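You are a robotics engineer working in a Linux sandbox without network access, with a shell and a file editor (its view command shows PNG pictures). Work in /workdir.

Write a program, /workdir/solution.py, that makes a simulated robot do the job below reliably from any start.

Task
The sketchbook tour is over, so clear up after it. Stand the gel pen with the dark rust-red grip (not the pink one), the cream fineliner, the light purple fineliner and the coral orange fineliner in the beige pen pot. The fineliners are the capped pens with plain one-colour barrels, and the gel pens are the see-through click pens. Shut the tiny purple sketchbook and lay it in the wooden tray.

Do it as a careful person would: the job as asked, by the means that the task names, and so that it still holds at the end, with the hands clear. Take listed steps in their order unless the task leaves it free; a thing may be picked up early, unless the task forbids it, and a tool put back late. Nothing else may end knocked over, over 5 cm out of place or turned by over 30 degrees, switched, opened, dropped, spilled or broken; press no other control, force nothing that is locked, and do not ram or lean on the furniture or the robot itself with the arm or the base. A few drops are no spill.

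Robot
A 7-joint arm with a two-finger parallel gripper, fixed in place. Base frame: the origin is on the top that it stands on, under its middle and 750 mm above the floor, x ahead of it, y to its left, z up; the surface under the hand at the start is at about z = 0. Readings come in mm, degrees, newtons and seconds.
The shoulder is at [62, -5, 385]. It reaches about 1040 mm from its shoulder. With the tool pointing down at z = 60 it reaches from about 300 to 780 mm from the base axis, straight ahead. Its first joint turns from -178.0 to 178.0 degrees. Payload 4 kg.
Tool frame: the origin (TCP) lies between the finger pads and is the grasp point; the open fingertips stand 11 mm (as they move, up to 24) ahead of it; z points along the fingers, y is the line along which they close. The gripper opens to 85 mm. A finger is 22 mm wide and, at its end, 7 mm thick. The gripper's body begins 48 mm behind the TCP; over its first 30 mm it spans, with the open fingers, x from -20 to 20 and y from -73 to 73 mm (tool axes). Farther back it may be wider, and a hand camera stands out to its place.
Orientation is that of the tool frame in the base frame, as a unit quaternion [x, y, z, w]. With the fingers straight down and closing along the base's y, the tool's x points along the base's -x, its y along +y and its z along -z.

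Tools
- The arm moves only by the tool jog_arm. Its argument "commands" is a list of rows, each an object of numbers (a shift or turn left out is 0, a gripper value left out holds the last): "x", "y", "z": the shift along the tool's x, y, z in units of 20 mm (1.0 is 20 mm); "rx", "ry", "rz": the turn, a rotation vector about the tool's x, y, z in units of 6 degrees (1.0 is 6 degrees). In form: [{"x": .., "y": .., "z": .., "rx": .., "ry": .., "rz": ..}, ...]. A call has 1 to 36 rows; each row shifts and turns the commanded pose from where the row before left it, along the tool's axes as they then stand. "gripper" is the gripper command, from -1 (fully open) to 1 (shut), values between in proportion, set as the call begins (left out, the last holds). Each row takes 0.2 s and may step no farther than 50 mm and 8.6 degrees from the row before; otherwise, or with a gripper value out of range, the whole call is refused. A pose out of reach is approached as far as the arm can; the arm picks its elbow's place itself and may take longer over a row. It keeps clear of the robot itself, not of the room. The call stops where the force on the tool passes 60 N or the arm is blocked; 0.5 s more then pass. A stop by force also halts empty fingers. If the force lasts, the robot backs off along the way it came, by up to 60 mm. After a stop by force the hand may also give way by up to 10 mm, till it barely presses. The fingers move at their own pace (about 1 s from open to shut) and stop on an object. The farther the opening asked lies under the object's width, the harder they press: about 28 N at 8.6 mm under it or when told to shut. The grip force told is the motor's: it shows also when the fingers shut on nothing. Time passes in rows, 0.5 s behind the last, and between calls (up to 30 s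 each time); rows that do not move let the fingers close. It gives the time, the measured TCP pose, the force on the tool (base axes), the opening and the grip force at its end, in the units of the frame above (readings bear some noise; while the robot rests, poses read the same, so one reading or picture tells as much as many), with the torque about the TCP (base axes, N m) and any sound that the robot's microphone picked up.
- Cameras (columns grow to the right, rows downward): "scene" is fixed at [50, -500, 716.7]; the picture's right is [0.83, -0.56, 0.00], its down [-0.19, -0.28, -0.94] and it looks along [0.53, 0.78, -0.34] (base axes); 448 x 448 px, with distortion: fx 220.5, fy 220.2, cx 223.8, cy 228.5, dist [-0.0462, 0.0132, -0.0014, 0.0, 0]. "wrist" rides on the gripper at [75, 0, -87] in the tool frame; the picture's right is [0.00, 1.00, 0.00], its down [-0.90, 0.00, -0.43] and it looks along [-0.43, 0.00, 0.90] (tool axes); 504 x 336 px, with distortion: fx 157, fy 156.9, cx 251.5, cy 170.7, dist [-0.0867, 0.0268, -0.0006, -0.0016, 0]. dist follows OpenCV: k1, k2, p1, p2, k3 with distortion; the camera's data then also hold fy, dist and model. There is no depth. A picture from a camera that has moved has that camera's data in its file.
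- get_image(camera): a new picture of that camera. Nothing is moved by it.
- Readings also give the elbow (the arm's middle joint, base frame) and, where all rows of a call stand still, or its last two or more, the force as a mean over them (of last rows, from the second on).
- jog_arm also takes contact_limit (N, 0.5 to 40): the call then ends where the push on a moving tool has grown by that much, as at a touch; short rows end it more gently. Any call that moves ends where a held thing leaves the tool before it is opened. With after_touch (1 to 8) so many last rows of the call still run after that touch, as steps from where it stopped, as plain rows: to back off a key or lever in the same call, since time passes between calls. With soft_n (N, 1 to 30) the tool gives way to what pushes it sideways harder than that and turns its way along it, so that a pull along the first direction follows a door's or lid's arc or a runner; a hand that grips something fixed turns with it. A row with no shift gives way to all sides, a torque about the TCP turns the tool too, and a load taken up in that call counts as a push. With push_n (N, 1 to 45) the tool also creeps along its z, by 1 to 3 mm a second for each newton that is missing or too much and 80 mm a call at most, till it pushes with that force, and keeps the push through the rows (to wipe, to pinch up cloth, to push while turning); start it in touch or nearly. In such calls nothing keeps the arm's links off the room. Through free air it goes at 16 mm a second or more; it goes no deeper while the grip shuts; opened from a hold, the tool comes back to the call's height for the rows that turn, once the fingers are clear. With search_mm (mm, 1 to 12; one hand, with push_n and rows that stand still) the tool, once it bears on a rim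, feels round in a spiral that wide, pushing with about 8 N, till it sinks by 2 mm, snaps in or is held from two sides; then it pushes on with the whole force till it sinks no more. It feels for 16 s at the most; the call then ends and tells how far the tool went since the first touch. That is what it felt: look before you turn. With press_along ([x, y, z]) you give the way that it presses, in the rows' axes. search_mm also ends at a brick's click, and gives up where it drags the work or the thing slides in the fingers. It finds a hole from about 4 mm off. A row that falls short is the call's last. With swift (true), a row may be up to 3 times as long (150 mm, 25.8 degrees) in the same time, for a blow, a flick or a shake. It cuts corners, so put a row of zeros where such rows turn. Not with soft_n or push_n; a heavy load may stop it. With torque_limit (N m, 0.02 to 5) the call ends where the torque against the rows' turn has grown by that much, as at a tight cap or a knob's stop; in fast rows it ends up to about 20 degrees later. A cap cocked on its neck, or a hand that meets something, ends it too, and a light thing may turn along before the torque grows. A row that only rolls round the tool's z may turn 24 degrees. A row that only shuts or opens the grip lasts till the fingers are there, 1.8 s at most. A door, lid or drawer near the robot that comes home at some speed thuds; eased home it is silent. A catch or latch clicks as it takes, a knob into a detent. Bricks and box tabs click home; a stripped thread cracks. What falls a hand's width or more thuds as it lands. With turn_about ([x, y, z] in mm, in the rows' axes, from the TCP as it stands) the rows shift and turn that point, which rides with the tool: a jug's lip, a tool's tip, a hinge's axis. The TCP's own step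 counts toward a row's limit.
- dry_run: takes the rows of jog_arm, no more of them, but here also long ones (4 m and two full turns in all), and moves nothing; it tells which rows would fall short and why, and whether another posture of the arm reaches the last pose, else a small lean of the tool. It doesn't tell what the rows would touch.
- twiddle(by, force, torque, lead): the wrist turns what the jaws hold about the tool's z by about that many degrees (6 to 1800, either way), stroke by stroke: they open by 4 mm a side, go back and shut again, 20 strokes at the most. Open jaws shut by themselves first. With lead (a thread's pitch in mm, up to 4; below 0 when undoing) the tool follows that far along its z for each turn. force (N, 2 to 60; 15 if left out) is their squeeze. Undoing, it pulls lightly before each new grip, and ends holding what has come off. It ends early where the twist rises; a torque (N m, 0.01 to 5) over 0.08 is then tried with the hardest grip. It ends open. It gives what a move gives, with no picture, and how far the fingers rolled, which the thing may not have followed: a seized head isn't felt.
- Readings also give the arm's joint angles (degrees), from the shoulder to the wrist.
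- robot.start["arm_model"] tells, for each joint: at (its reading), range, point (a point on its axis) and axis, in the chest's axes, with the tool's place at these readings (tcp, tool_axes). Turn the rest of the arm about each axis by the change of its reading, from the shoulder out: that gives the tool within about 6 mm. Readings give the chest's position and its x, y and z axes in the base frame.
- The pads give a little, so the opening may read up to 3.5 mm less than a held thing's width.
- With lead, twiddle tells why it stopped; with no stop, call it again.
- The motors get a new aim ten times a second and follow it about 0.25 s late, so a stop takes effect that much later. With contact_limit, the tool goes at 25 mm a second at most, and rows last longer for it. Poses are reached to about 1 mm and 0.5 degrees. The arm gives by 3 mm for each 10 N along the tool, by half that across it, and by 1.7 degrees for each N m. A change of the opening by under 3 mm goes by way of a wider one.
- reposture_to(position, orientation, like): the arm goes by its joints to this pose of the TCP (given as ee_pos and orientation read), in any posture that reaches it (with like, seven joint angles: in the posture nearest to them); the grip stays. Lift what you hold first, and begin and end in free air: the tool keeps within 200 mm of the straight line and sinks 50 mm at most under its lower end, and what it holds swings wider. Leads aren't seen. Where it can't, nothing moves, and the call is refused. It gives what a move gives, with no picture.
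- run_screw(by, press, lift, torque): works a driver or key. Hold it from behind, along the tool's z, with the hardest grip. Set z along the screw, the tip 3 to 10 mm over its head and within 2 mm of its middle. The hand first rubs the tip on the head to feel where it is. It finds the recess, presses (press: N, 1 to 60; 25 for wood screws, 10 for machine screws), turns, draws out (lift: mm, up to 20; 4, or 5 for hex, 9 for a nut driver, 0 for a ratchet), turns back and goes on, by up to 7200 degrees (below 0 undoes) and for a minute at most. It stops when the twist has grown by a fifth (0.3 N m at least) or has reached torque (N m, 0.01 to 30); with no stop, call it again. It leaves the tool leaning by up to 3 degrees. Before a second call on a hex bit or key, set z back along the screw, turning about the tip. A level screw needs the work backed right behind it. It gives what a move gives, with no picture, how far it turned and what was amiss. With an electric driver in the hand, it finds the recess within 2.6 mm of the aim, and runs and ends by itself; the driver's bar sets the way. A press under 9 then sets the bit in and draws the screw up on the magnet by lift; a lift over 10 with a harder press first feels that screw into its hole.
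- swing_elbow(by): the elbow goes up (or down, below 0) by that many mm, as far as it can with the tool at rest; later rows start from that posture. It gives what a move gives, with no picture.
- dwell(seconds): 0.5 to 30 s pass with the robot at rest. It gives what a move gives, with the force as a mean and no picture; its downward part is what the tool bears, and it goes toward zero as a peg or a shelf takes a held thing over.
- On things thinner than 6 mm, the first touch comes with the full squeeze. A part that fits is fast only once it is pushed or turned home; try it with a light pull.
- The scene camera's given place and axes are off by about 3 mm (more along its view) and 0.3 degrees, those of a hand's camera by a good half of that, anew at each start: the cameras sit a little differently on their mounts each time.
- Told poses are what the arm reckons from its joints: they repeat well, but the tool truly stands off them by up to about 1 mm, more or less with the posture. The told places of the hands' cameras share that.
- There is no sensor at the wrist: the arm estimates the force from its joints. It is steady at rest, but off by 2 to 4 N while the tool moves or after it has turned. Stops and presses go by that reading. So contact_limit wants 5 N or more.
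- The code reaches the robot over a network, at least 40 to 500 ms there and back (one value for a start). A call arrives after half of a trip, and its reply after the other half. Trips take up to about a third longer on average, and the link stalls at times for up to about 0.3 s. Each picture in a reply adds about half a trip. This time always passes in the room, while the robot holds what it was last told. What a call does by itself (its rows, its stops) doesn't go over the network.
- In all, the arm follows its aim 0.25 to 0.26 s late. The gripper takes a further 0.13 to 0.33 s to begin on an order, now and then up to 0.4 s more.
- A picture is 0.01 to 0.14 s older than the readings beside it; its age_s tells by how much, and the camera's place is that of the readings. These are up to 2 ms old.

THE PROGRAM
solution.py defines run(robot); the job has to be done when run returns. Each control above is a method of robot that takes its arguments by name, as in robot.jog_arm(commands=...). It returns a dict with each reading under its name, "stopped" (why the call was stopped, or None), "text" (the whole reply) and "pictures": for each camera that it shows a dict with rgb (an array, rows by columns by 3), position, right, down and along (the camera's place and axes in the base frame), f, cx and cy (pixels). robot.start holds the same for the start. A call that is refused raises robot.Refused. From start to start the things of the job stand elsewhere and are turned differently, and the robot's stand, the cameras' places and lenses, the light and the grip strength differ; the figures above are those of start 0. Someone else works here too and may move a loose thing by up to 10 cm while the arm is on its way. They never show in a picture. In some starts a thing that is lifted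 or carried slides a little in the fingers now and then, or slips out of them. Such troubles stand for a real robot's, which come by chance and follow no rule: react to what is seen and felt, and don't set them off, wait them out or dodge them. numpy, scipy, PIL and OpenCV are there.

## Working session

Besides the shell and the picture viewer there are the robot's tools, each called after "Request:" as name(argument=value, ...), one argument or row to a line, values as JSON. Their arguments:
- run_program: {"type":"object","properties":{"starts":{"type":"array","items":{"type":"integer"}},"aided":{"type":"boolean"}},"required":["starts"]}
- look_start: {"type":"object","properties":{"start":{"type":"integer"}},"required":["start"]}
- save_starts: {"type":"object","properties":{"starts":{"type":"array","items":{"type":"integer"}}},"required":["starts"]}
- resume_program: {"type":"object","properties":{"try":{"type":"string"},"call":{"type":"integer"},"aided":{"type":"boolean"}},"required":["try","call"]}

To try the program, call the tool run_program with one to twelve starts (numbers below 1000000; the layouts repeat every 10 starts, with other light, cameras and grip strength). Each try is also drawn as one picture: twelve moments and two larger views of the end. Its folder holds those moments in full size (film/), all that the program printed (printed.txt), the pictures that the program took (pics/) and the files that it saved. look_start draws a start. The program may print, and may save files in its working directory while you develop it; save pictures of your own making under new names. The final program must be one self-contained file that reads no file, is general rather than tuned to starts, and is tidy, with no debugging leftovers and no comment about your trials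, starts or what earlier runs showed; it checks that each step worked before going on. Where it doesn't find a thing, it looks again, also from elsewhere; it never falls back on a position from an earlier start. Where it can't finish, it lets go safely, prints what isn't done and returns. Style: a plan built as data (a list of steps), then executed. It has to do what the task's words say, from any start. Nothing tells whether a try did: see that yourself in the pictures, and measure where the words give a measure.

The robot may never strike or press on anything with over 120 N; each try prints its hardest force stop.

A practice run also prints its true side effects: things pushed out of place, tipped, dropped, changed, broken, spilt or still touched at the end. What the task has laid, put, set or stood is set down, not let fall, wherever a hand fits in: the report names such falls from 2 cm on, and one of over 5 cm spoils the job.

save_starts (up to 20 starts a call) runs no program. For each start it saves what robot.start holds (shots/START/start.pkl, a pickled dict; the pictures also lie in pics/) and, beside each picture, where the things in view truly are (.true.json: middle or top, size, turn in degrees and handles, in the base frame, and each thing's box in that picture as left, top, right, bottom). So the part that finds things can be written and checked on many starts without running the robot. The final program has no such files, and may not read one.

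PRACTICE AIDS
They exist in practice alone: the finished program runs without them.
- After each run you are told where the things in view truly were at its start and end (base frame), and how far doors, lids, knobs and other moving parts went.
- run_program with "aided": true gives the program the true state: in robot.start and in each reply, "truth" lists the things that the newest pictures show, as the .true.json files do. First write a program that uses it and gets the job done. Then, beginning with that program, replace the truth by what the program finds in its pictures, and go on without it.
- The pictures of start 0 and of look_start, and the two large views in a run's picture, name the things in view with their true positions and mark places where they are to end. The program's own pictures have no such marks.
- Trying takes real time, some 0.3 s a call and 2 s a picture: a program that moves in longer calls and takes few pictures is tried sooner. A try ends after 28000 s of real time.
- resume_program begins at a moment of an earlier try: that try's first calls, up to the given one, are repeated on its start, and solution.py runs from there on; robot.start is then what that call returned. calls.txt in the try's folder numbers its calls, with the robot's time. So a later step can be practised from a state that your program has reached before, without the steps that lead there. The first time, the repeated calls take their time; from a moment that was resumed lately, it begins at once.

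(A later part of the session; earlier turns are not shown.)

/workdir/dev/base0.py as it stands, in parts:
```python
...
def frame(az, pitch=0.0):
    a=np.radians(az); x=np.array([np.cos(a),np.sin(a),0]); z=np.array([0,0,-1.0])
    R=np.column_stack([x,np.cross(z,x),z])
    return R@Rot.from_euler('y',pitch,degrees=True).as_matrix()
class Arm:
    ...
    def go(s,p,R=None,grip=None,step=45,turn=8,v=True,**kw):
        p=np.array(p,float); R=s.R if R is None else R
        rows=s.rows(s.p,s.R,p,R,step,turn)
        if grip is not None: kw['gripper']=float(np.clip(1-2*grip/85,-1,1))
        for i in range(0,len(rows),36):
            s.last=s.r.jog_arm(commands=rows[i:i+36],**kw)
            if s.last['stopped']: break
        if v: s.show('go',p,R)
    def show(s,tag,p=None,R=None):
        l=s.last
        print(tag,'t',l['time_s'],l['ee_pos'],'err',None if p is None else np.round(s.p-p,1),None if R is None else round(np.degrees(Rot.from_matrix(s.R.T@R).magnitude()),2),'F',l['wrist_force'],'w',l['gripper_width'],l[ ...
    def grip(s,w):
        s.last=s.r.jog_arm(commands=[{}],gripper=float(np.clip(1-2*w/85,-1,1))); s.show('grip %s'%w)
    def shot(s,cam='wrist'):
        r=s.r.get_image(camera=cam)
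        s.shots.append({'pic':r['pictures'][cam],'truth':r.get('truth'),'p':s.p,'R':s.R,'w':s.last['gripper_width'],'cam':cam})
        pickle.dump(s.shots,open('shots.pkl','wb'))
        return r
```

```bash
cd /workdir; ls runs/002_start10 runs/002_start10/*/; head -c 4000 runs/002_start10/printed.txt; python3 -c "
import pickle,cv2,numpy as np
S=pickle.load(open('runs/002_start10/shots.pkl','rb'))
ims=[cv2.resize(s['pic']['rgb'],None,fx=2,fy=2,interpolation=cv2.INTER_CUBIC) for s in S if s['cam']=='wrist']
cv2.imwrite('v/a.png',np.vstack([np.hstack(ims[0:2]),np.hstack(ims[2:4])])[...,::-1])
cv2.imwrite('v/b.png',np.vstack([np.hstack(ims[4:6]),np.hstack(ims[6:8])])[...,::-1])
cv2.imwrite('v/c.png',cv2.resize(np.vstack([np.hstack(ims[8:10]),np.hstack([ims[10],ims[12]])])[...,::-1],None,fx=.5,fy=.5))
"
```

```text
runs/002_start10:
calls.txt
film
film.png
pics
printed.txt
shots.pkl
solution.py

runs/002_start10/film/:
00_0s.png
01_6s.png
02_6s.png
03_11s.png
04_17s.png
05_17s.png
06_23s.png
07_23s.png
08_29s.png
09_32s.png
10_32s.png
11_32s.png

runs/002_start10/pics/:
000_scene.json
000_scene.png
000_wrist.json
000_wrist.png
005_wrist.json
005_wrist.png
007_wrist.json
007_wrist.png
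010_wrist.json
010_wrist.png
012_wrist.json
012_wrist.png
015_wrist.json
015_wrist.png
017_wrist.json
017_wrist.png
019_wrist.json
019_wrist.png
023_wrist.json
023_wrist.png
026_wrist.json
026_wrist.png
030_wrist.json
030_wrist.png
033_wrist.json
033_wrist.png
035_wrist.json
035_wrist.png
039_wrist.json
039_wrist.png
040_scene.json
040_scene.png
/workdir/runs/002_start10 True
time_s: 1.2
ee_pos: [488.9, 240.9, 353.9]
orientation: [0.0, 1.0, 0.0, 0.0]
wrist_force: [-0.5, 1.2, 0.9]
moment: [-0.13, -0.1, 0.1]
gripper_width: 85.1
gripper_force: 0.0
joint angles: [10.6, 30.7, -30.8, 79.6, 15.7, 74.0, 137.8]
elbow: [269.0, 33.0, 748.0]
joints allow a turn about the tool's z of: [360.0, -70.0]
chest position: [0.2, -0.1, 385.0]
chest axes: [[1.0, 0.0, 0.0], [0.0, 1.0, 0.0], [0.0, 0.0, 1.0]] dict_keys(['stopped', 'text', 'time_s', 'ee_pos', 'orientation', 'wrist_force', 'moment', 'gripper_width', 'gripper_force', 'joint angles', 'elbow', "joints allow a turn about the tool's z of", 'chest position', 'chest axes', 'truth', 'pictures']) dict_keys([])
{'stopped': None, 'text': 'would fall short: row 2, 3 (row 2: joint 4 at its end (1 is at the shoulder); short by 191.0 mm and 0.0 degrees; no clear posture reaches the last pose from here)', 'would fall short': 'row 2, 3 (row 2: joint 4 at its end (1 is at the shoulder); short by 191.0 mm and 0.0 degrees; no clear posture reaches the last pose from here)', 'truth': [{'name': 'gel pen', 'centre': [730.0, 280.0, 6.0], 'size': [14.0, 11.0, 132.0], 'yaw': 38.0, 'tilt': 90, 'foot_top_z': [0.0, 12.0]}, {'name': 'pen pot', 'centre': [409.0, 75.0, 44.0], 'size': [78.0, 78.0, 88.0], 'yaw': 96.0, 'tilt': 0, 'foot_top_z': [0.0, 88.0]}, {'name': 'fineliner pen', 'centre': [487.0, 272.0, 5.0], 'size': [9.0, 9.0, 142.0], 'yaw': -33.0, 'tilt': 90,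 'foot_top_z': [0.0, 10.0]}, {'name': 'fineliner pen', 'centre': [515.0, 268.0, 5.0], 'size': [9.0, 9.0, 142.0], 'yaw': -44.0, 'tilt': 90, 'foot_top_z': [0.0, 10.0]}, {'name': 'fineliner pen', 'centre': [497.0, 234.0, 5.0], 'size': [9.0, 9.0, 145.0], 'yaw': 135.0, 'tilt': 90, 'foot_top_z': [0.0, 10.0]}, {'name': 'tiny sketchbook cover', 'centre': [613.0, 205.0, 18.0], 'handles': [[620.0, 205.0, 34.0]], 'moves': 'turns', 'axis': [-0.02, 1.0, 0.0], 'pivot': [602.0, 205.0, 5.0], 'now': 115.0, 'shut_open': [0.0, 180.0]}, {'name': 'tiny sketchbook', 'centre': [586.0, 205.0, 3.0], 'size': [38.0, 53.0, 6.0], 'yaw': 1.0, 'tilt': 0, 'foot_top_z': [0.0, 6.0]}, {'name': 'wooden display tray', 'centre': [897.0, 31.0, 9.0], 'size': [200.0, 110.0, 18.0], 'yaw': -15.0, 'tilt': 0, 'foot_top_z': [0.0, 18.0]}, {'name': 'lamp arm', 'centre': [481.0, 518.0, 428.0], 'handles': [[478.0, 468.0, 453.0]], 'moves': 'turns', 'axis': [-1.0, 0.0, 0.0], 'pivot': [485.0, 635.0, 335.0], 'now': -0.0, 'shut_open': [0.0, 50.0]}, {'name': 'pen cap', 'centre': [516.0, 233.0, 6.0], 'size': [10.0, 12.0, 37.0], 'yaw': -60.0, 'tilt': 90, 'foot_top_z': [0.0, 12.0]}, {'name': 'pen cap', 'centre': [475.0, 228.0, 6.0], 'size': [10.0, 12.0, 37.0], 'yaw': -44.0, 'tilt': 90, 'foot_top_z': [0.0, 12.0]}, {'name': 'pen cap', 'centre': [456.0, 225.0, 6.0], 'size': [11.0, 11.0, 37.0], 'yaw': -33.0, 'tilt': 90, 'foot_top_z': [0.0, 11.0]}, {'name': 'pen cap', 'centre': [537.0, 276.0, 6.0], 'size': [11.0, 12.0, 37.0], 'yaw': 135.0, 'tilt': 90, 'foot_top_z': [0.0, 12.0]}, {'name': 'fineliner pen', 'centre': [562.0, 259.0, 5.0], 'size': [9.0, 9.0, 136.0], 'yaw': -60.0, 'tilt': 90, 'foot_top_z': [0.0, 10.0]}, {'name': 'fourteenth tiny sketchbook leaf', 'centre': [586.0, 205.0, 9.0], 'handles': [[573.0, 204.0, 9.0]], 'moves': 'turns',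 'axis': [-0.02, 1.0, 0.0], 'pivot': [602.0, 205.0, 5.0], 'now': -0.0, 'shut_open': [0.0, 180.0]}, {'name': 'cobalt gel pen', 'centre': [657.0, 229.0, 7.0], 'size': [13.0, 13.0, 132.0], 'yaw': -119.0, 'tilt': 90, 'foot_top_z': [0.0, 14.0]}], 'pictures': {}}
{'stopped': None, 'text': 'every row is in reach', 'every row is in reach': '', 'truth': [{'name': 'gel pen', 'centre': [730.0, 280.0, 6.0], 'size': [14.0, 11.0, 132.0], 'yaw': 38.0, 'tilt': 90, 'foot_top_z': [0.0, 12.0]}, {'name': 'pen pot', 'centre': [409.0, 75.0, 44.0], 'size': [78.0, 78.0, 88.0], 'yaw': 96.0, 'tilt': 0, 'foot_top_z': [0.0, 88.0]}, {'name': 'fineliner pen', 'centre': [487.0, 272.0, 5.0], 'size': [9.0, 9.0, 142.0], 'yaw': -33.0, 'tilt': 90, 'foot_top_z': [0.0, 
```

View /workdir/v/a.png

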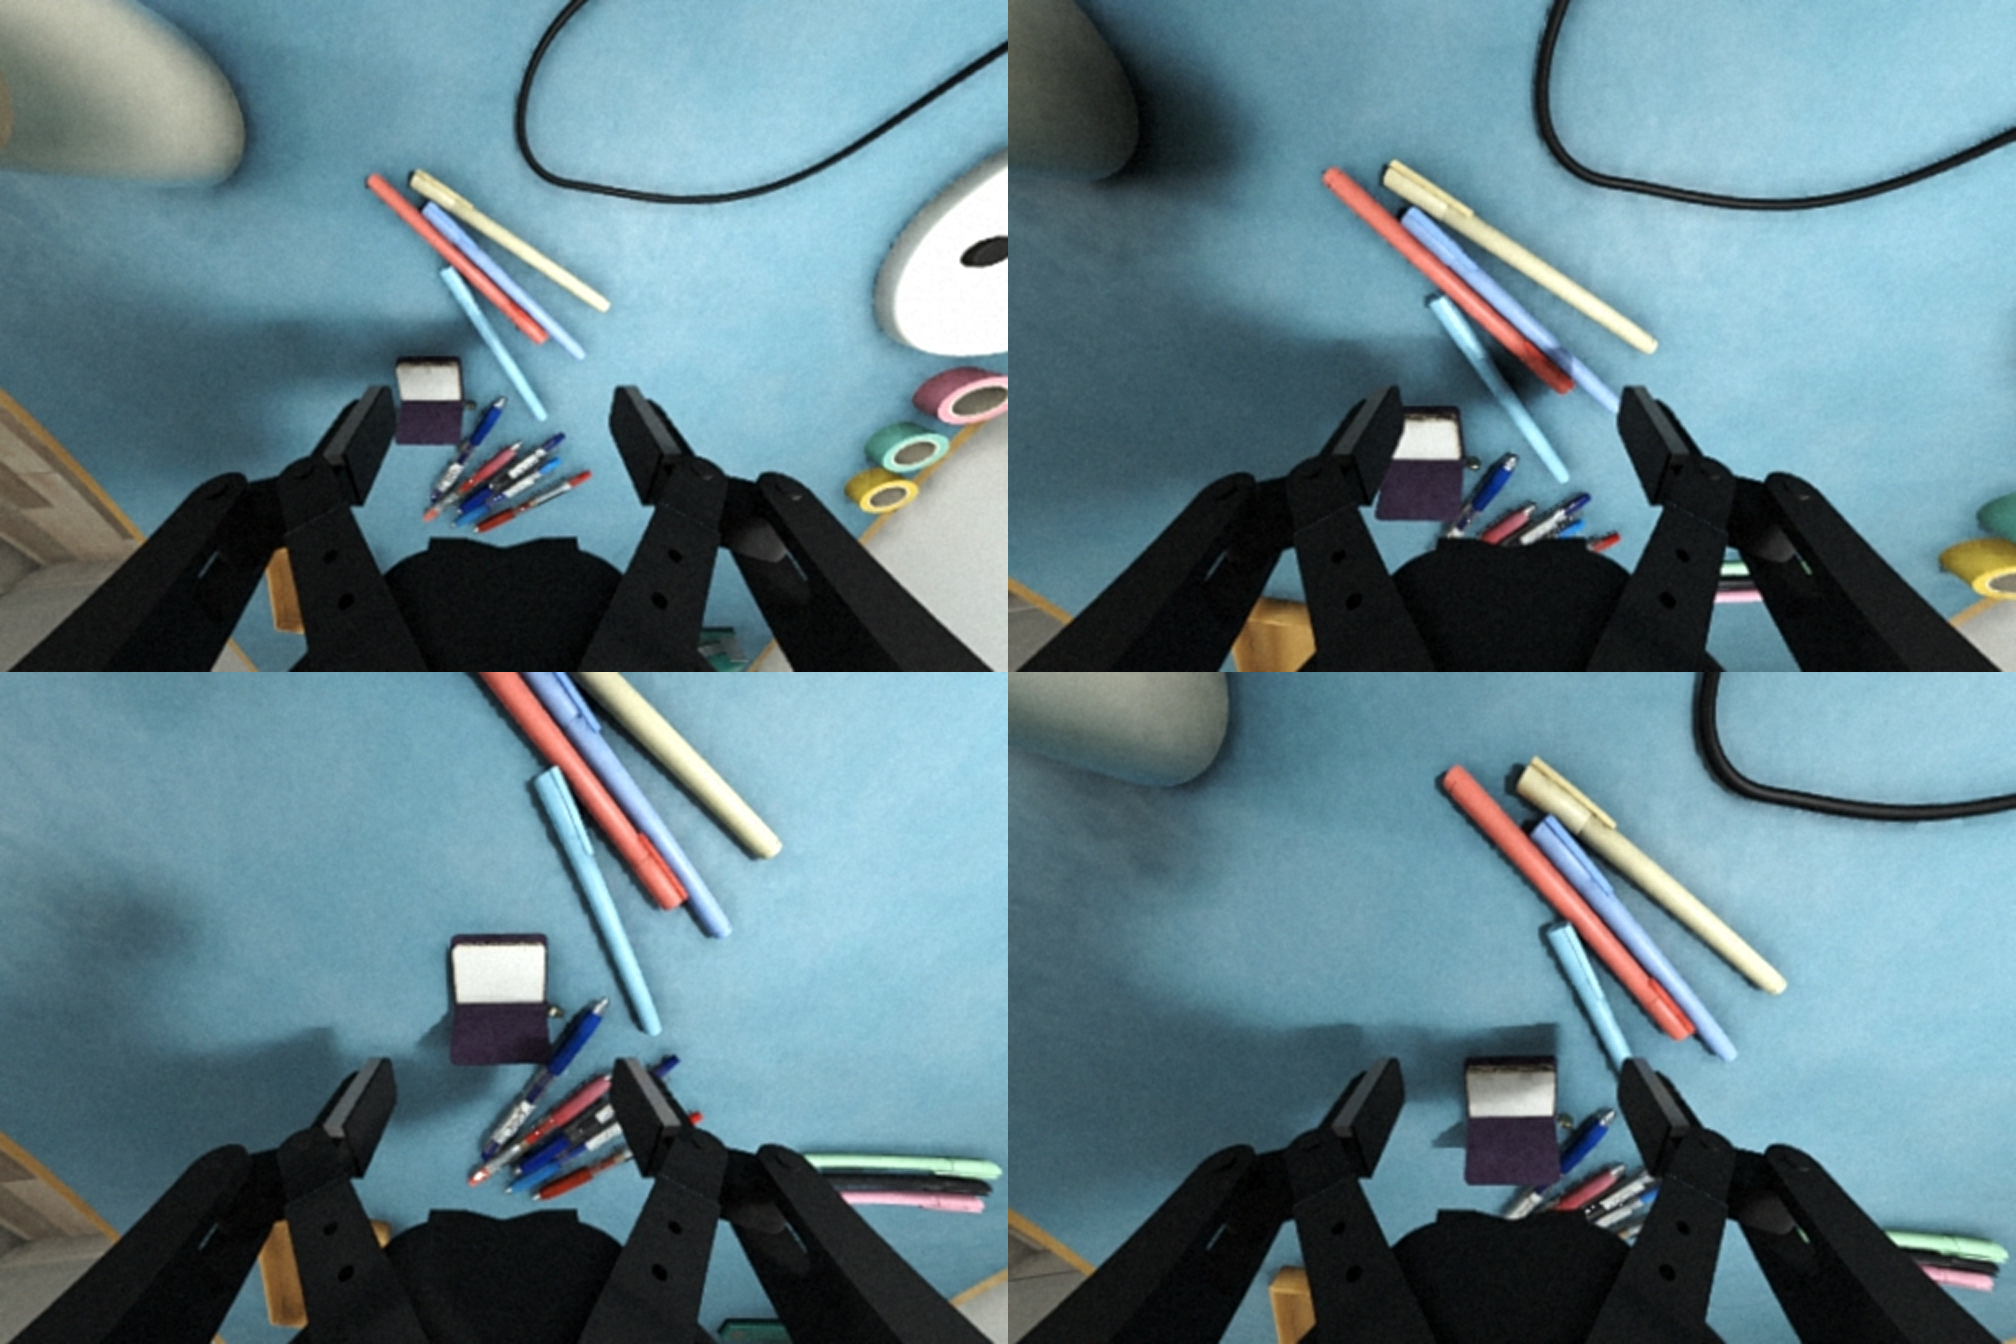

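View /workdir/v/b.png

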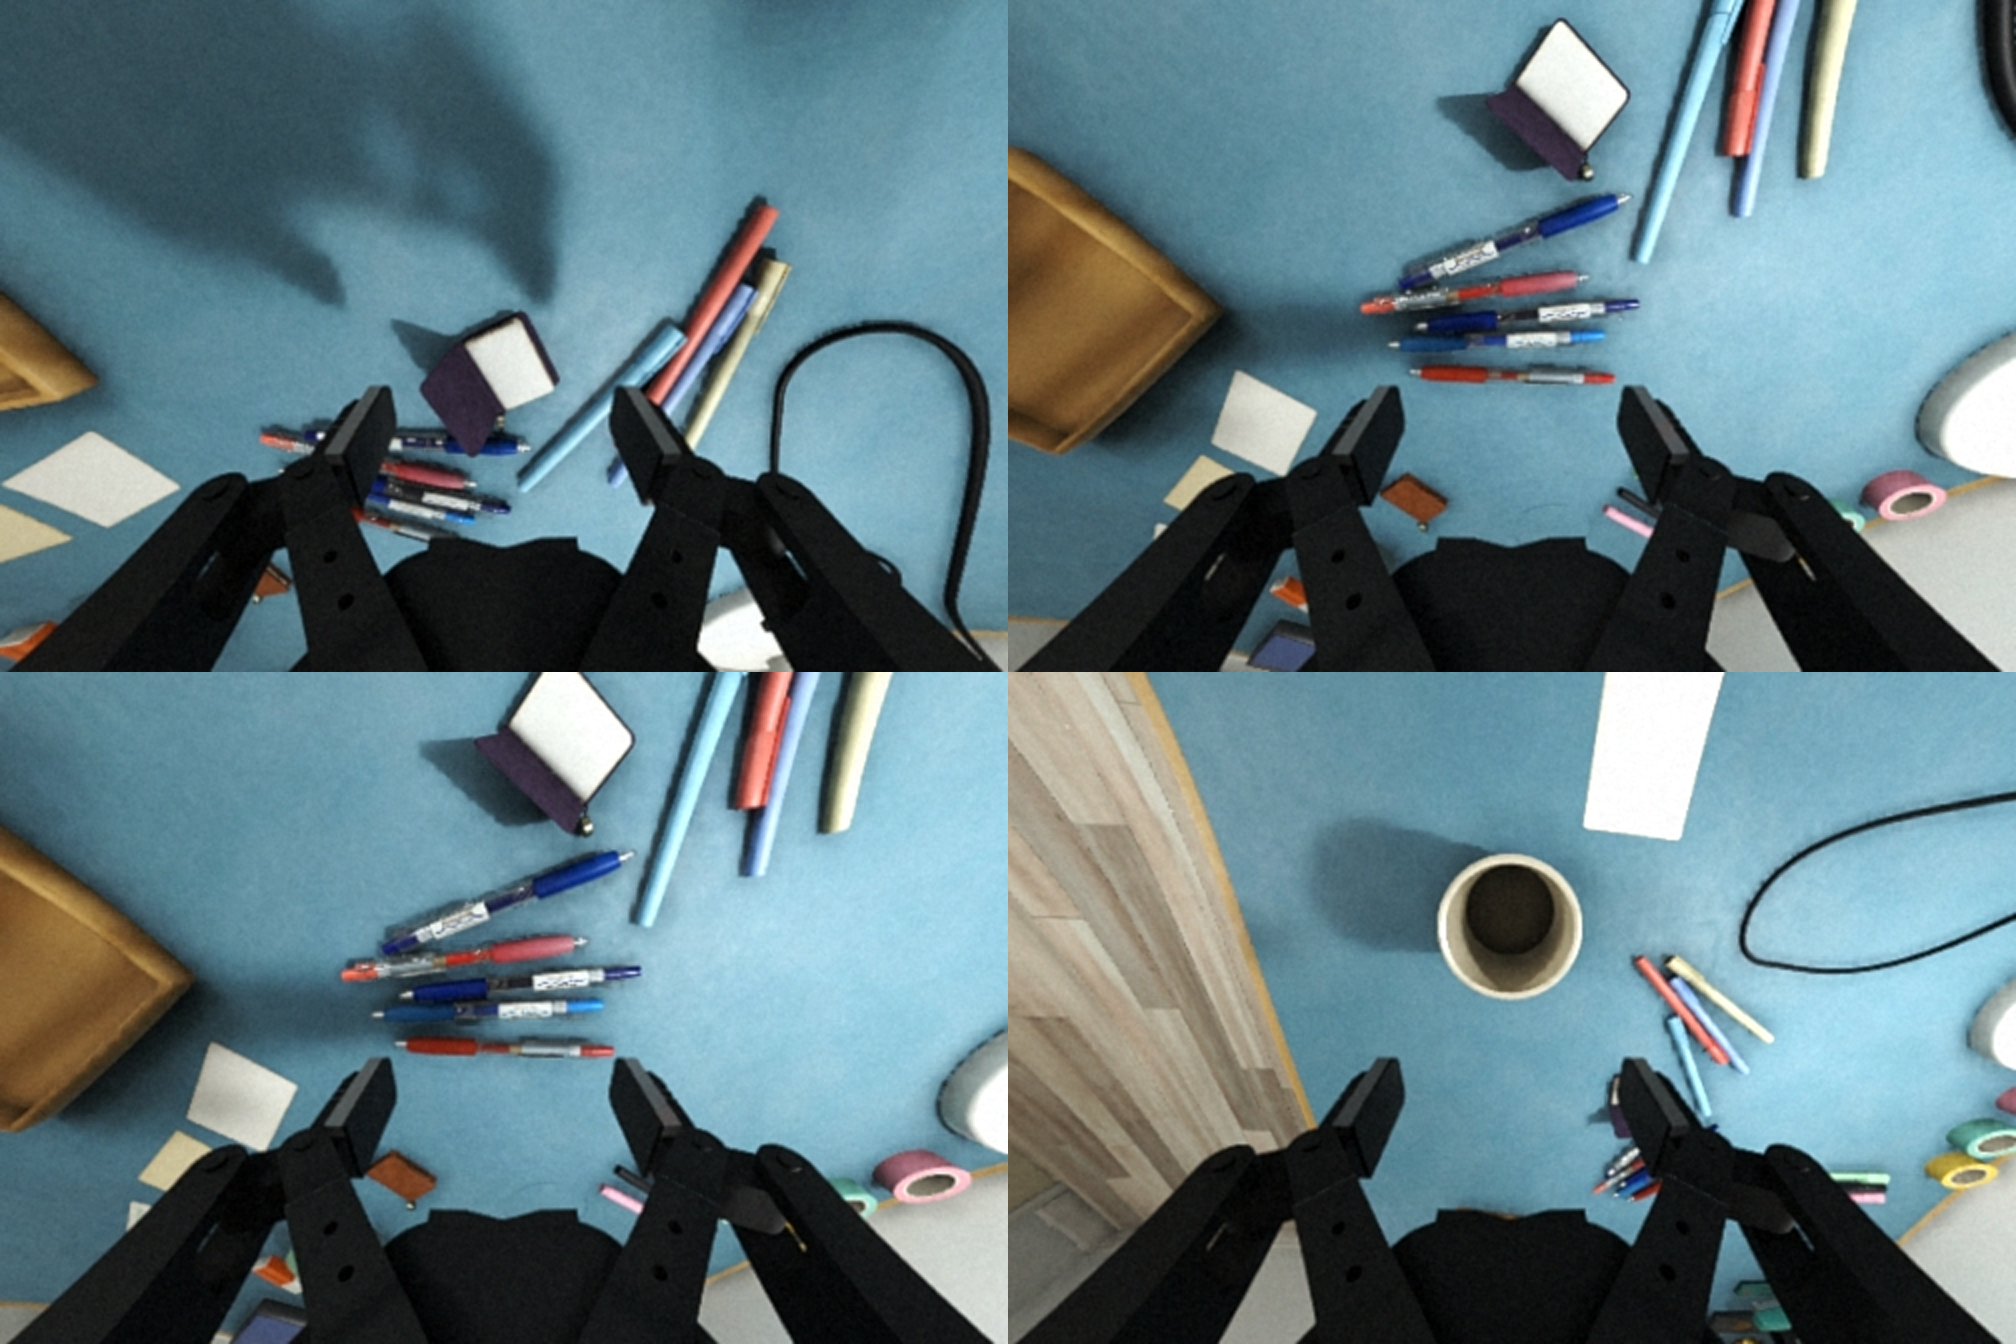

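View /workdir/v/c.png

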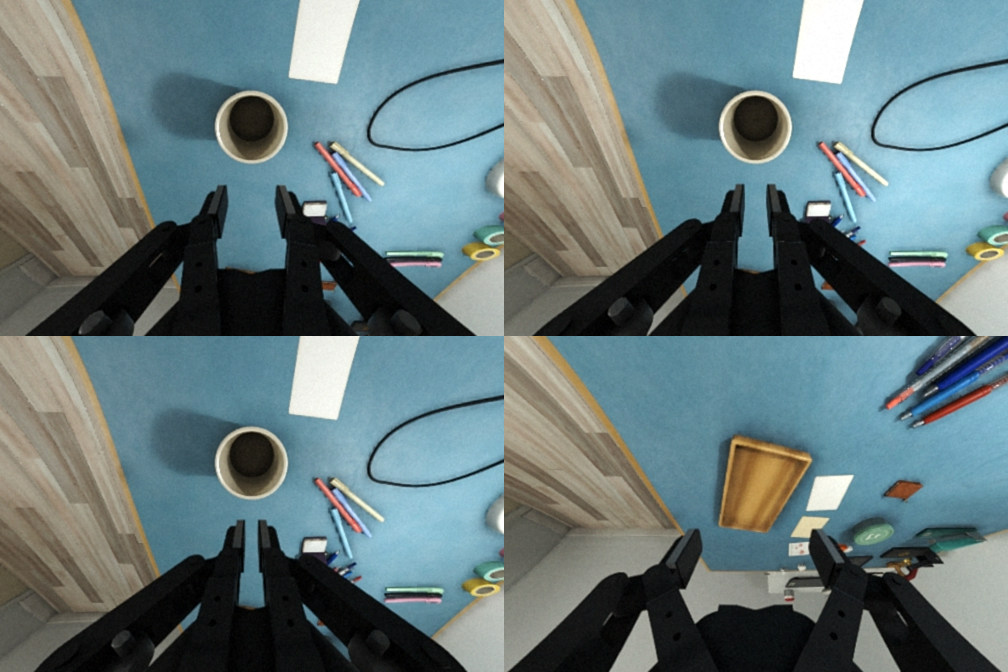

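```bash
cd /workdir; cat > dev/kin0.py <<'EOF'
def rot(axis, deg):
    return Rot.from_rotvec(np.asarray(axis,float)*np.radians(deg)).as_matrix()
class Kin:
    def __init__(s,start):
        m=start['arm_model']; c=np.array(start['chest position'])
        s.at=np.array(m['at']); s.lim=np.array(m['range']); s.pt=np.array(m['point'])+c
        s.ax=np.array(m['axis']); s.ax/=np.linalg.norm(s.ax,axis=1)[:,None]
        s.tcp=np.array(m['tcp'])+c; s.R0=Rot.from_matrix(np.array(m['tool_axes']).T).as_matrix()
    def fk(s,q):
        R=np.eye(3); t=np.zeros(3); P=[];A=[]
        Rs=Rot.from_rotvec(s.ax*np.radians(np.array(q)-s.at)[:,None]).as_matrix()
        for p,a,Ri in zip(s.pt,s.ax,Rs):
            P.append(R@p+t); A.append(R@a)
            t=t+R@(p-Ri@p); R=R@Ri
        return R@s.tcp+t,R@s.R0,np.array(P),np.array(A)
    def ik(s,p,R,q):
        q=np.array(q,float); free=[0,1,3,4,5,6]
        for i in range(60):
            pp,RR,P,A=s.fk(q)
            e=np.r_[(p-pp)/300,Rot.from_matrix(R@RR.T).as_rotvec()]
            if np.linalg.norm(e)<1e-3: return q
            J=np.vstack([np.cross(A,pp-P).T/300,A.T])[:,free]
            d=np.linalg.solve(J.T@J+1e-3*np.eye(6),J.T@e)
            q[free]+=np.degrees(d*min(1,0.4/np.abs(d).max()))
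        return None
    def margin(s,q): return min((q-s.lim[:,0]).min(),(s.lim[:,1]-q).min())
    def postures(s,p,R):
        w=p-310*R[:,2]-s.pt[0]; az=np.degrees(np.arctan2(w[1],w[0])); out=[]
        for q3 in (0,-20,20,-40,40):
            q=np.array([az,40,q3,90,0,30,0.])
            for i in range(30):
                _,_,P,A=s.fk(q); e=w+s.pt[0]-P[5]
                if np.linalg.norm(e)<.5: break
                J=np.cross(A,P[5]-P).T[:,[0,1,3]]
                d=np.linalg.solve(J.T@J+10*np.eye(3),J.T@e); q[[0,1,3]]+=np.degrees(d*min(1,.4/np.abs(d).max()))
            else: continue
            q[4:]=0
            a,b,c=Rot.from_matrix(s.fk(q)[1].T@R).as_euler('ZYZ',degrees=True)
            for wr in ([-a,-b,-c],[180-a,b,180-c]):
                q[4:]=(np.array(wr)+180)%360-180
                r=s.ik(p,R,q)
                if r is not None and s.margin(r)>3: out.append(r)
        return out
EOF
cat dev/base0.py dev/kin0.py > /tmp/k.py; cat >> /tmp/k.py <<'EOF'
np.set_printoptions(precision=1,suppress=True)
for i in (10,13,17):
    k=Kin(pickle.load(open(f'shots/{i}/start.pkl','rb')))
    print(k.fk(np.zeros(7)))
    print(k.fk([-24.0, 82.6, -82.7, 66.4, 97.6, 68.0, 134.5])[0])
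t=time.time()
print(np.array(k.postures(np.array([515,314,25.]),frame(226))),time.time()-t)
for az in range(0,100,15):
    print(az,np.array(k.postures(np.array([679,716,125.]),frame(az+180,-65))))
import re
for l in open('runs/002_start10/printed.txt'):
    m=re.search(r' q (\[.*?\])',l)
    if m and l.startswith('go'):
        q=eval(m.group(1)); _,_,P,A=k.fk(q); u=P[5]-P[1]; u/=np.linalg.norm(u); e=P[3]-P[1]; e-=u*(e@u); up=np.array([0,0,1])-u*u[2]
        print(q,np.degrees(np.arctan2(np.cross(up,e)@u,up@e)))
EOF
python3 /tmp/k.py
```

```text
(array([  60.1,    1.3, 1429.6]), array([[-1.,  0.,  0.],
       [-0., -1., -0.],
       [ 0., -0.,  1.]]), array([[  60.2,   -0.1,  256.7],
       [  60.2,   -5.5,  385. ],
       [  60.2,  -11.8,  595.5],
       [  60.2,   -5.4,  805.8],
       [  60.1,    0.9, 1014.2],
       [  60.1,    1.1, 1120.1],
       [  60. ,    1.2, 1287.6]]), array([[ 0.,  0.,  1.],
       [-0.,  1.,  0.],
       [ 0.,  0., -1.],
       [-0.,  1., -0.],
       [ 0.,  0., -1.],
       [-0.,  1., -0.],
       [-0.,  0., -1.]]))
[800.3  31.5 150.8]
(array([  59.9,    1.6, 1429.5]), array([[-1., -0., -0.],
       [ 0., -1.,  0.],
       [-0.,  0.,  1.]]), array([[  60.1,    0.1,  256.5],
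       [  60.1,   -5.3,  384.8],
       [  60.1,  -11.7,  595.2],
       [  60. ,   -5.3,  805.6],
       [  60. ,    1.1, 1014. ],
       [  60. ,    1.3, 1120. ],
       [  60. ,    1.5, 1287.4]]), array([[ 0.,  0.,  1.],
       [ 0.,  1.,  0.],
       [ 0., -0., -1.],
       [ 0.,  1., -0.],
       [ 0., -0., -1.],
       [ 0.,  1., -0.],
       [ 0., -0., -1.]]))
[800.2  31.6 150.6]
(array([  60. ,    1.3, 1429.5]), array([[-1., -0., -0.],
       [ 0., -1.,  0.],
       [-0.,  0.,  1.]]), array([[  60.1,   -0.1,  256.5],
       [  60. ,   -5.5,  384.8],
       [  60.1,  -11.9,  595.3],
       [  60. ,   -5.5,  805.6],
       [  60. ,    0.9, 1014. ],
       [  60. ,    1. , 1120. ],
       [  60. ,    1.3, 1287.4]]), array([[ 0.,  0.,  1.],
       [-0.,  1.,  0.],
       [ 0.,  0., -1.],
       [ 0.,  1., -0.],
       [-0., -0., -1.],
       [-0.,  1., -0.],
       [ 0., -0., -1.]]))
[800.1  31.5 150.5]
[[  34.5   61.     0.    83.    -0.    36.  -168.5]
 [  23.5   63.3  -20.    82.5 -151.2  -39.3   -9.9]
 [  23.5   63.3  -20.    82.4   28.8   39.4  170.2]
 [  45.8   62.2   20.    83.5  151.5  -39.4   32.6]
 [  45.7   62.1   20.    83.6  -28.5   39.4 -147.3]
 [  13.6   69.2  -40.    82.  -126.9  -48.7  -25.6]
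 [  13.6   69.2  -40.    81.9   53.1   48.8  154.6]
 [  56.2   67.    40.    84.   128.   -48.7   48.1]
 [  56.1   66.9   40.    84.1  -52.    48.7 -131.7]] 0.006094455718994141
0 []
15 []
30 [[  56.8   85.3    0.    36.2  -81.4  -24.4 -111.5]
 [  56.8   85.3    0.    36.    98.3   24.4   68.8]
 [  51.6   86.8  -20.    35.6  -66.1  -31.2 -107.3]
 [  51.6   86.8  -20.    35.5  113.7   31.2   72.9]
 [  62.2   85.6   20.    36.7 -100.8  -17.1 -111. ]
 [  62.2   85.6   20.    36.6   78.8   17.2   69.4]
 [  47.3   89.9  -40.    35.2  -52.   -37.4 -100.9]
 [  47.3   89.9  -40.    35.1  127.8   37.4   79.2]
 [  67.3   87.9   40.    37.2 -134.1  -10.6  -96.5]
 [  67.2   87.9   40.    37.1   45.6   10.6   83.9]]
45 [[  50.8   81.7    0.    45.4  -23.8  -13.1 -159.2]
 [  50.9   81.7    0.    45.4  156.    13.1   21. ]
 [  44.3   83.4  -20.    44.9  -34.   -17.6 -129.8]
 [  44.4   83.4  -20.    44.8  145.7   17.6   50.4]
 [  57.5   82.3   20.    46.    -0.2  -11.   158.3]
 [  38.8   87.3  -40.    44.5  -35.3  -22.9 -108.6]
 [  38.9   87.2  -40.    44.4  144.5   22.8   71.6]
 [  63.8   85.2   40.    46.4   24.5  -13.   114.3]
 [  63.8   85.2   40.    46.5 -155.7   13.1  -65.5]]
60 [[  44.6   82.7    0.    42.9   55.8  -16.9  132. ]
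 [  44.6   82.7    0.    43.  -124.5   17.   -47.7]
 [  38.5   84.3  -20.    42.3   53.7  -10.   153.1]
 [  38.5   84.3  -20.    42.4 -126.7   10.1  -26.4]
 [  50.9   83.2   20.    43.4   51.1  -23.8  117.4]
 [  51.    83.2   20.    43.5 -129.1   23.8  -62.4]
 [  33.3   88.   -40.    41.9   15.8   -4.6 -149.7]
 [  33.3   87.9  -40.    41.9 -164.6    4.7   30.6]
 [  56.9   85.9   40.    43.9   44.2  -30.2  104.4]
 [  56.9   85.9   40.    44.  -136.    30.2  -75.4]]
75 [[  39.1   89.2    0.    26.2   97.2  -32.4   98.5]
 [  39.1   89.2    0.    26.3  -82.9   32.4  -81.3]
 [  35.4   90.4  -20.    25.6  119.7  -27.4   95.3]
 [  35.3   90.5  -20.    25.7  -60.5   27.4  -84.5]
 [  43.1   89.3   20.    26.7   77.9  -37.7   98. ]
 [  43.1   89.3   20.    26.8 -102.2   37.7  -81.8]
 [  32.3   92.8  -40.    25.2  146.6  -23.6   87.3]
 [  32.3   92.8  -40.    25.3  -33.5   23.6  -92.5]
 [  46.9   90.8   40.    27.2   60.6  -42.7   95. ]
 [  46.9   90.9   40.    27.3 -119.5   42.8  -84.9]]
90 []
[15.2, 52.8, -24.1, 85.8, 26.4, 47.1, 131.0] 19.896620759944476
[17.0, 58.3, -20.5, 86.7, 27.5, 40.1, 130.2] 18.28709527810334
[8.8, 62.0, -23.3, 74.3, 27.4, 49.1, 141.1] 21.438242331231812
[10.4, 59.0, -21.0, 88.1, 29.8, 38.3, 134.3] 18.86141950592349
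[-11.9, 91.6, -87.9, 79.9, 91.2, 87.7, 175.7] 89.49334733788234
[6.7, 88.6, -88.8, 38.6, 88.3, 90.5, 174.5] 88.97825088656418
[7.8, 90.6, -92.0, 36.6, 92.3, 90.6, 175.5] 92.54857239202425
[-9.7, 81.4, -81.7, 75.3, 79.2, 84.2, 115.5] 78.95381994267787
[-33.6, 72.8, -89.0, 112.9, 74.6, 82.4, 101.8] 77.76887987517105
[-24.0, 82.6, -82.7, 66.4, 97.6, 68.0, 134.5] 80.59175219464309
```

View /workdir/runs/002_start10/film.png

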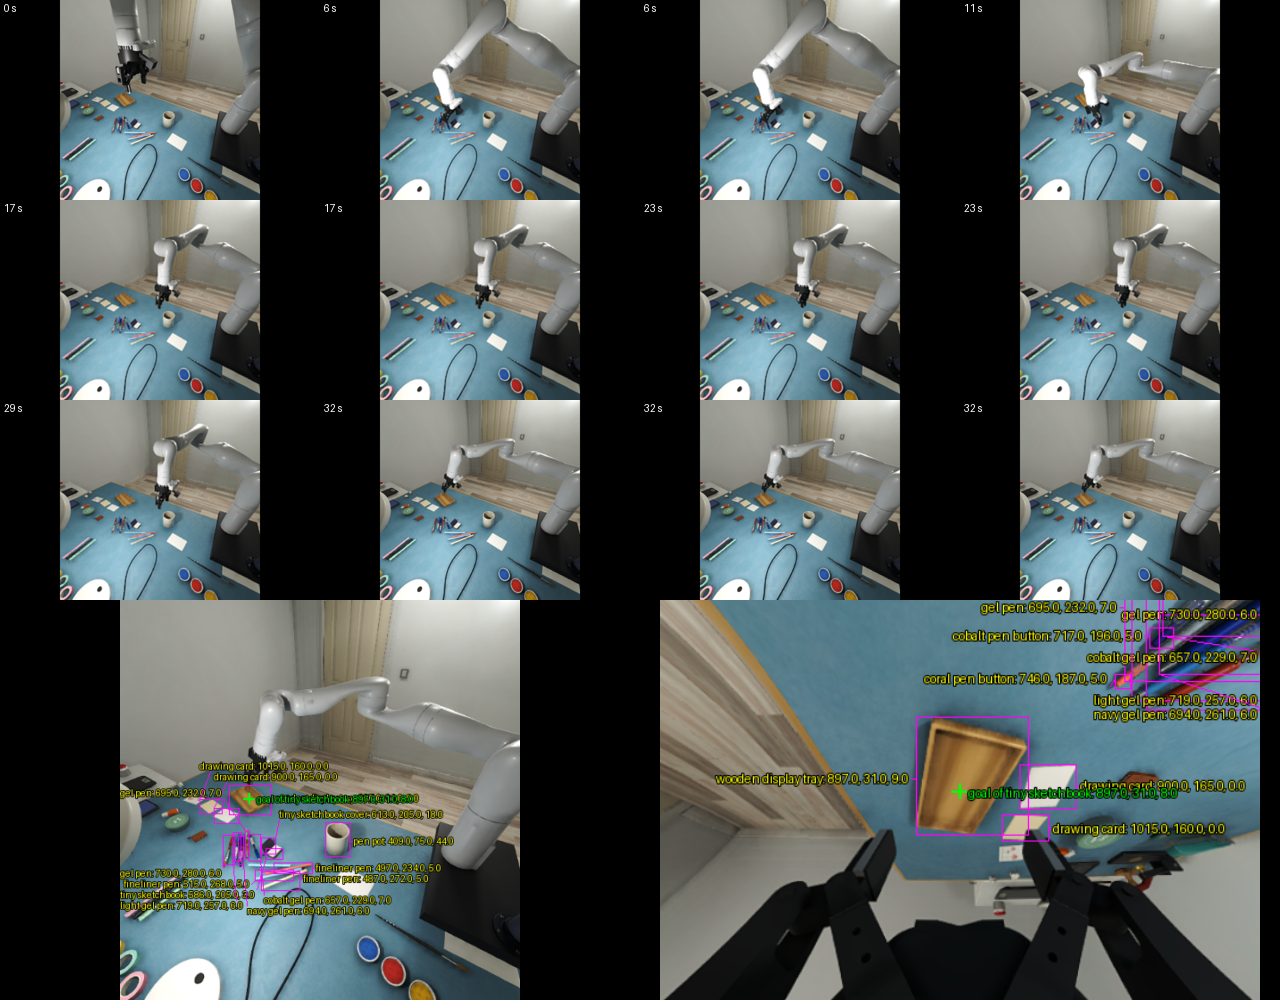

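```bash
cd /workdir; cat > dev/exp1.py <<'EOF'
np.set_printoptions(precision=1,suppress=True)
def unit(az): return np.array([np.cos(np.radians(az)),np.sin(np.radians(az)),0])
UP=np.array([0,0,1.])
class A2(Arm):
    def __init__(s,robot):
        super().__init__(robot); s.k=Kin(robot.start)
    @property
    def q(s): return np.array(s.last['joint angles'])
    def cost(s,q): return abs(q[2])*1.0+max(0,25-s.k.margin(q))*6+max(0,20-abs(q[5]))*5+0.15*np.abs(q-s.q).sum()
    def best(s,p,R):
        c=s.k.postures(np.array(p,float),R)
        return min(c,key=s.cost) if c else None
    def repose(s,p,R,q=None):
        p=np.array(p,float)
        q=s.best(p,R) if q is None else q
        q0=s.q; n=int(np.ceil(np.abs(q-q0).max()/60)); z0=s.p[2]
        for i in range(1,n+1):
            qi=q0+(q-q0)*i/n
            pi,Ri=(p,R) if i==n else s.k.fk(qi)[:2]
            pi[2]=max(pi[2],z0+(p[2]-z0)*i/n)
            s.last=s.r.reposture_to(position=pi.tolist(),orientation=Rot.from_matrix(Ri).as_quat().tolist(),like=qi.tolist())
            s.show('repose '+str(qi),pi,Ri)
            if s.last['stopped']: print(s.last['text']); break
def run(robot):
    a=A2(robot)
    pot=np.array([409,75,0.])
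    pens=[((730,280),308,132,0),((487,272),237,142,12),((515,268),226,142,-12),((497,234),45,145,0)]
    al=25; AZ=None
    for c,az,L,lane in pens:
        d=unit(az); g=np.array([*c,0.])-d*(L/2-17); R=frame(az)
        a.repose(g+UP*110,R)
        a.go(g+UP*50,R,grip=17); a.go(g+UP*42,R); a.shot()
        a.go(g+UP*20,R,step=2,contact_limit=6)
        a.go(g+UP*25,R)
        a.grip(0); a.shot()
        a.go(g+UP*110,R,step=20); a.shot()
        def pose(z,h,back=0):
            Ri=frame(z+180,-(90-al)); f=unit(z)
            tip=pot-(20+back)*f+lane*unit(z+90)+UP*h
            return tip-Ri@np.array([L-17,0,20]),Ri
        if AZ is None:
            o=[(a.cost(q),z) for z in range(-180,180,15) if (q:=a.best(*pose(z,110))) is not None and a.best(*pose(z,5)) is not None]
            print(o); AZ=min(o)[1]
        a.repose(*pose(AZ,170,40)); a.shot()
        a.go(*pose(AZ,110)); a.shot()
        a.go(*pose(AZ,40),step=15)
        a.go(*pose(AZ,10),step=3,contact_limit=6); a.shot(); a.shot('scene')
        a.grip(24); a.shot()
        a.go(a.p-40*a.R[:,2]+UP*20,step=15); a.go(a.p+UP*100,grip=85); a.shot()
    a.repose(pot+[-40,0,180],frame(0)); a.shot()
    # book
    piv=np.array([602,205,5.]); R=frame(90)
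    a.repose(piv+[35,0,100],R); a.grip(0)
    a.go(piv+[30,0,24+18],R); a.shot()
    for x,z in [(10,20),(0,20),(-10,18),(-20,14),(-22,9)]:
        a.go(piv+[x,0,24+z],R,step=3,contact_limit=6); r=a.shot()
        print([t for t in r['truth'] if 'sketch' in t['name']])
    a.go(a.p+UP*50,grip=70); r=a.shot()
    print([t for t in r['truth'] if 'sketch' in t['name']])
    a.repose([560,205,60],frame(0)); a.shot()
    a.repose([450,150,250],frame(0)); a.shot()
EOF
cat dev/base0.py dev/kin0.py dev/exp1.py > solution.py
cat > dev/mont.py <<'EOF'
import pickle,cv2,numpy as np,sys
S=pickle.load(open(sys.argv[1]+'/shots.pkl','rb'))
idx=eval(sys.argv[2]); cols=int(sys.argv[3]) if len(sys.argv)>3 else 3; sc=float(sys.argv[4]) if len(sys.argv)>4 else 1
ims=[]
for i in idx:
    if i>=len(S): break
    im=S[i]['pic']['rgb']
    if im.shape[0]!=336: im=np.pad(cv2.resize(im,(336,336)),((0,0),(0,168),(0,0)))
    im=cv2.resize(im,None,fx=sc,fy=sc,interpolation=cv2.INTER_CUBIC); cv2.putText(im,str(i),(5,20),0,.7,(255,255,0),2); ims.append(im)
while len(ims)%cols: ims.append(ims[0]*0)
cv2.imwrite(sys.argv[5] if len(sys.argv)>5 else 'v/a.png',np.vstack([np.hstack(ims[i:i+cols]) for i in range(0,len(ims),cols)])[...,::-1]); print(len(S))
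EOF
```

```text
(no output)
```

Request:
run_program(
  starts=[10],
  aided=true,
)

```text
start 10: the program ran to its end; ended at 164 s after 126 calls; force stops 0; side effects: none; picture: runs/003_start10/film.png
truly, at the start (base frame, mm): gel pen middle [730.0, 280.0, 6.0], turned 38.0 degrees; pen pot middle [409.0, 75.0, 44.0], turned 96.0 degrees; fineliner pen middle [487.0, 272.0, 5.0], turned -33.0 degrees; fineliner pen middle [515.0, 268.0, 5.0], turned -44.0 degrees; fineliner pen middle [497.0, 234.0, 5.0], turned 135.0 degrees; tiny sketchbook cover middle [613.0, 205.0, 18.0], turned to 115.0 degrees (shut 0.0, open 180.0); tiny sketchbook middle [586.0, 205.0, 3.0], turned 1.0 degrees; wooden display tray middle [897.0, 31.0, 9.0], turned -15.0 degrees; lamp arm middle [481.0, 518.0, 428.0], turned to -0.0 degrees (shut 0.0, open 50.0); pen cap middle [516.0, 233.0, 6.0], turned -60.0 degrees; pen cap middle [475.0, 228.0, 6.0], turned -44.0 degrees; pen cap middle [456.0, 225.0, 6.0], turned -33.0 degrees; pen cap middle [537.0, 276.0, 6.0], turned 135.0 degrees; fineliner pen middle [562.0, 259.0, 5.0], turned -60.0 degrees; fourteenth tiny sketchbook leaf middle [586.0, 205.0, 9.0], turned to -0.0 degrees (shut 0.0, open 180.0); cobalt gel pen middle [657.0, 229.0, 7.0], turned -119.0 degrees
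truly, at the end (base frame, mm): gel pen middle [401.0, 87.0, 62.0], turned 23.0 degrees; pen pot middle [409.0, 75.0, 44.0], turned 96.0 degrees; fineliner pen middle [389.0, 82.0, 72.0], turned 30.0 degrees; fineliner pen middle [410.0, 93.0, 69.0], turned 32.0 degrees; fineliner pen middle [404.0, 82.0, 73.0], turned 32.0 degrees; tiny sketchbook cover middle [581.0, 205.0, 12.0], turned to 9.9 degrees (shut 0.0, open 180.0); tiny sketchbook middle [580.0, 206.0, 3.0], turned -4.0 degrees; wooden display tray middle [897.0, 31.0, 9.0], turned -15.0 degrees; pen cap middle [518.0, 231.0, 6.0], turned -58.0 degrees; watercolour card middle [300.0, 170.0, 0.0], turned -5.0 degrees; fineliner pen middle [563.0, 259.0, 5.0], turned -58.0 degrees; cobalt gel pen middle [657.0, 229.0, 7.0], turned -119.0 degrees; gel pen middle [695.0, 232.0, 7.0], turned -132.0 degrees; navy gel pen middle [694.0, 261.0, 6.0], turned 46.0 degrees; sky pen button middle [671.0, 306.0, 5.0], slid to -0.0 (shut 0.0, open 6.0); light gel pen middle [719.0, 257.0, 6.0], turned 43.0 degrees
truly, parts that move: tiny sketchbook cover turns from 0 (shut) to 180 (open) degrees: 115 at the start, 9.9 to 115 on the way, 9.9 at the end; lamp arm turns from 0 (shut) to 50 (open) degrees: -0 at the start, -0 to -0 on the way, -0 at the end; fourteenth tiny sketchbook leaf turns from 0 (shut) to 180 (open) degrees: -0 at the start, -0 to -0 on the way, -0 at the end; rust pen button slides from 0 (shut) to 6 (open) mm: -0 at the start, -0 to -0 on the way, -0 at the end; sky pen button slides from 0 (shut) to 6 (open) mm: -0 at the start, -0 to -0 on the way, -0 at the end; navy pen button slides from 0 (shut) to 6 (open) mm: -0 at the start, -0 to -0 on the way, -0 at the end; cobalt pen button slides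 from 0 (shut) to 6 (open) mm: -0 at the start, -0 to -0 on the way, -0 at the end; tiny sketchbook charm turns from -70 (shut) to 70 (open) degrees: 0 at the start, 0 to 0 on the way, -0 at the end
'centre': [604.0, 234.0, 5.0], 'moves': 'turns', 'axis': [0.67, -0.74, 0.0], 'pivot': [600.0, 230.0, 5.0], 'now': -0.0, 'shut_open': [-70.0, 70.0]}]
go t 154.2 [579.8, 205.6, 38.8] err [-0.2  0.6  0.8] 0.59 F [0.1, -0.4, 0.1] w 0.0 26.5 q [21.7, 59.8, 0.1, 82.3, 0.7, 37.5, 67.8] None 
[{'name': 'tiny sketchbook cover', 'centre': [581.0, 205.0, 12.0], 'handles': [[564.0, 207.0, 15.0]], 'moves': 'turns', 'axis': [0.07, 1.0, 0.0], 'pivot': [596.0, 204.0, 5.0], 'now': 9.9, 'shut_open': [0.0, 180.0]}, {'name': 'tiny sketchbook', 'centre': [580.0, 206.0, 3.0], 'size': [38.0, 53.0, 6.0], 'yaw': -4.0, 'tilt': 0, 'foot_top_z': [0.0, 6.0]}, {'name': 'fourteenth tiny sketchbook leaf', 'centre': [580.0, 205.0, 9.0], 'handles': [[567.0, 206.0, 9.0]], 'moves': 'turns', 'axis': [0.07, 1.0, 0.0], 'pivot': [596.0, 204.0, 5.0], 'now': -0.0, 'shut_open': [0.0, 180.0]}, {'name': 'tiny sketchbook charm', 'centre': [604.0, 234.0, 5.0], 'moves': 'turns', 'axis': [0.67, -0.74, 0.0], 'pivot': [600.0, 230.0, 5.0], 'now': -0.0, 'shut_open': [-70.0, 70.0]}]
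go t 155.4 [580.2, 205.3, 88.2] err [ 0.4 -0.3 -0.6] 0.35 F [-0.7, 0.1, 1.1] w 53.3 0.1 q [21.2, 54.8, -0.6, 82.1, 0.9, 43.0, 67.8] None 
[{'name': 'tiny sketchbook cover', 'centre': [581.0, 205.0, 12.0], 'handles': [[564.0, 207.0, 15.0]], 'moves': 'turns', 'axis': [0.07, 1.0, 0.0], 'pivot': [596.0, 204.0, 5.0], 'now': 9.9, 'shut_open': [0.0, 180.0]}, {'name': 'tiny sketchbook', 'centre': [580.0, 206.0, 3.0], 'size': [38.0, 53.0, 6.0], 'yaw': -4.0, 'tilt': 0, 'foot_top_z': [0.0, 6.0]}, {'name': 'fourteenth tiny sketchbook leaf', 'centre': [580.0, 205.0, 9.0], 'handles': [[567.0, 206.0, 9.0]], 'moves': 'turns', 'axis': [0.07, 1.0, 0.0], 'pivot': [596.0, 204.0, 5.0], 'now': -0.0, 'shut_open': [0.0, 180.0]}, {'name': 'tiny sketchbook charm', 'centre': [604.0, 234.0, 5.0], 'moves': 'turns', 'axis': [0.67, -0.74, 0.0], 'pivot': [600.0, 230.0, 5.0], 'now': -0.0, 'shut_open': [-70.0, 70.0]}]
repose [21.7 55.5 -0.3 84.3  0.4 40.2 22.8] t 158.5 [570.2, 205.8, 73.9] err [ 0.   0.1 -0.2] 0.29 F [0.2, -0.7, 1.9] w 70.7 0.2 q [22.1, 55.5, 0.4, 84.1, -0.4, 40.5, 23.6] None 
repose [ 22.2  56.2   0.   86.5  -0.   37.3 -22.2] t 161.6 [559.6, 204.9, 59.8] err [-0.4 -0.1 -0.2] 0.26 F [1.8, -1.0, -0.5] w 70.7 0.0 q [22.5, 56.1, 0.6, 86.6, -1.0, 37.3, -21.1] None 
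repose [ 20.9  25.3   0.  105.6  -0.   49.1 -20.9] t 163.8 [449.9, 149.5, 250.2] err [-0.1 -0.5  0.2] 0.26 F [0.4, -0.9, 1.0] w 70.7 0.0 q [20.9, 25.2, 0.3, 105.7, -0.3, 49.1, -20.2] None
```

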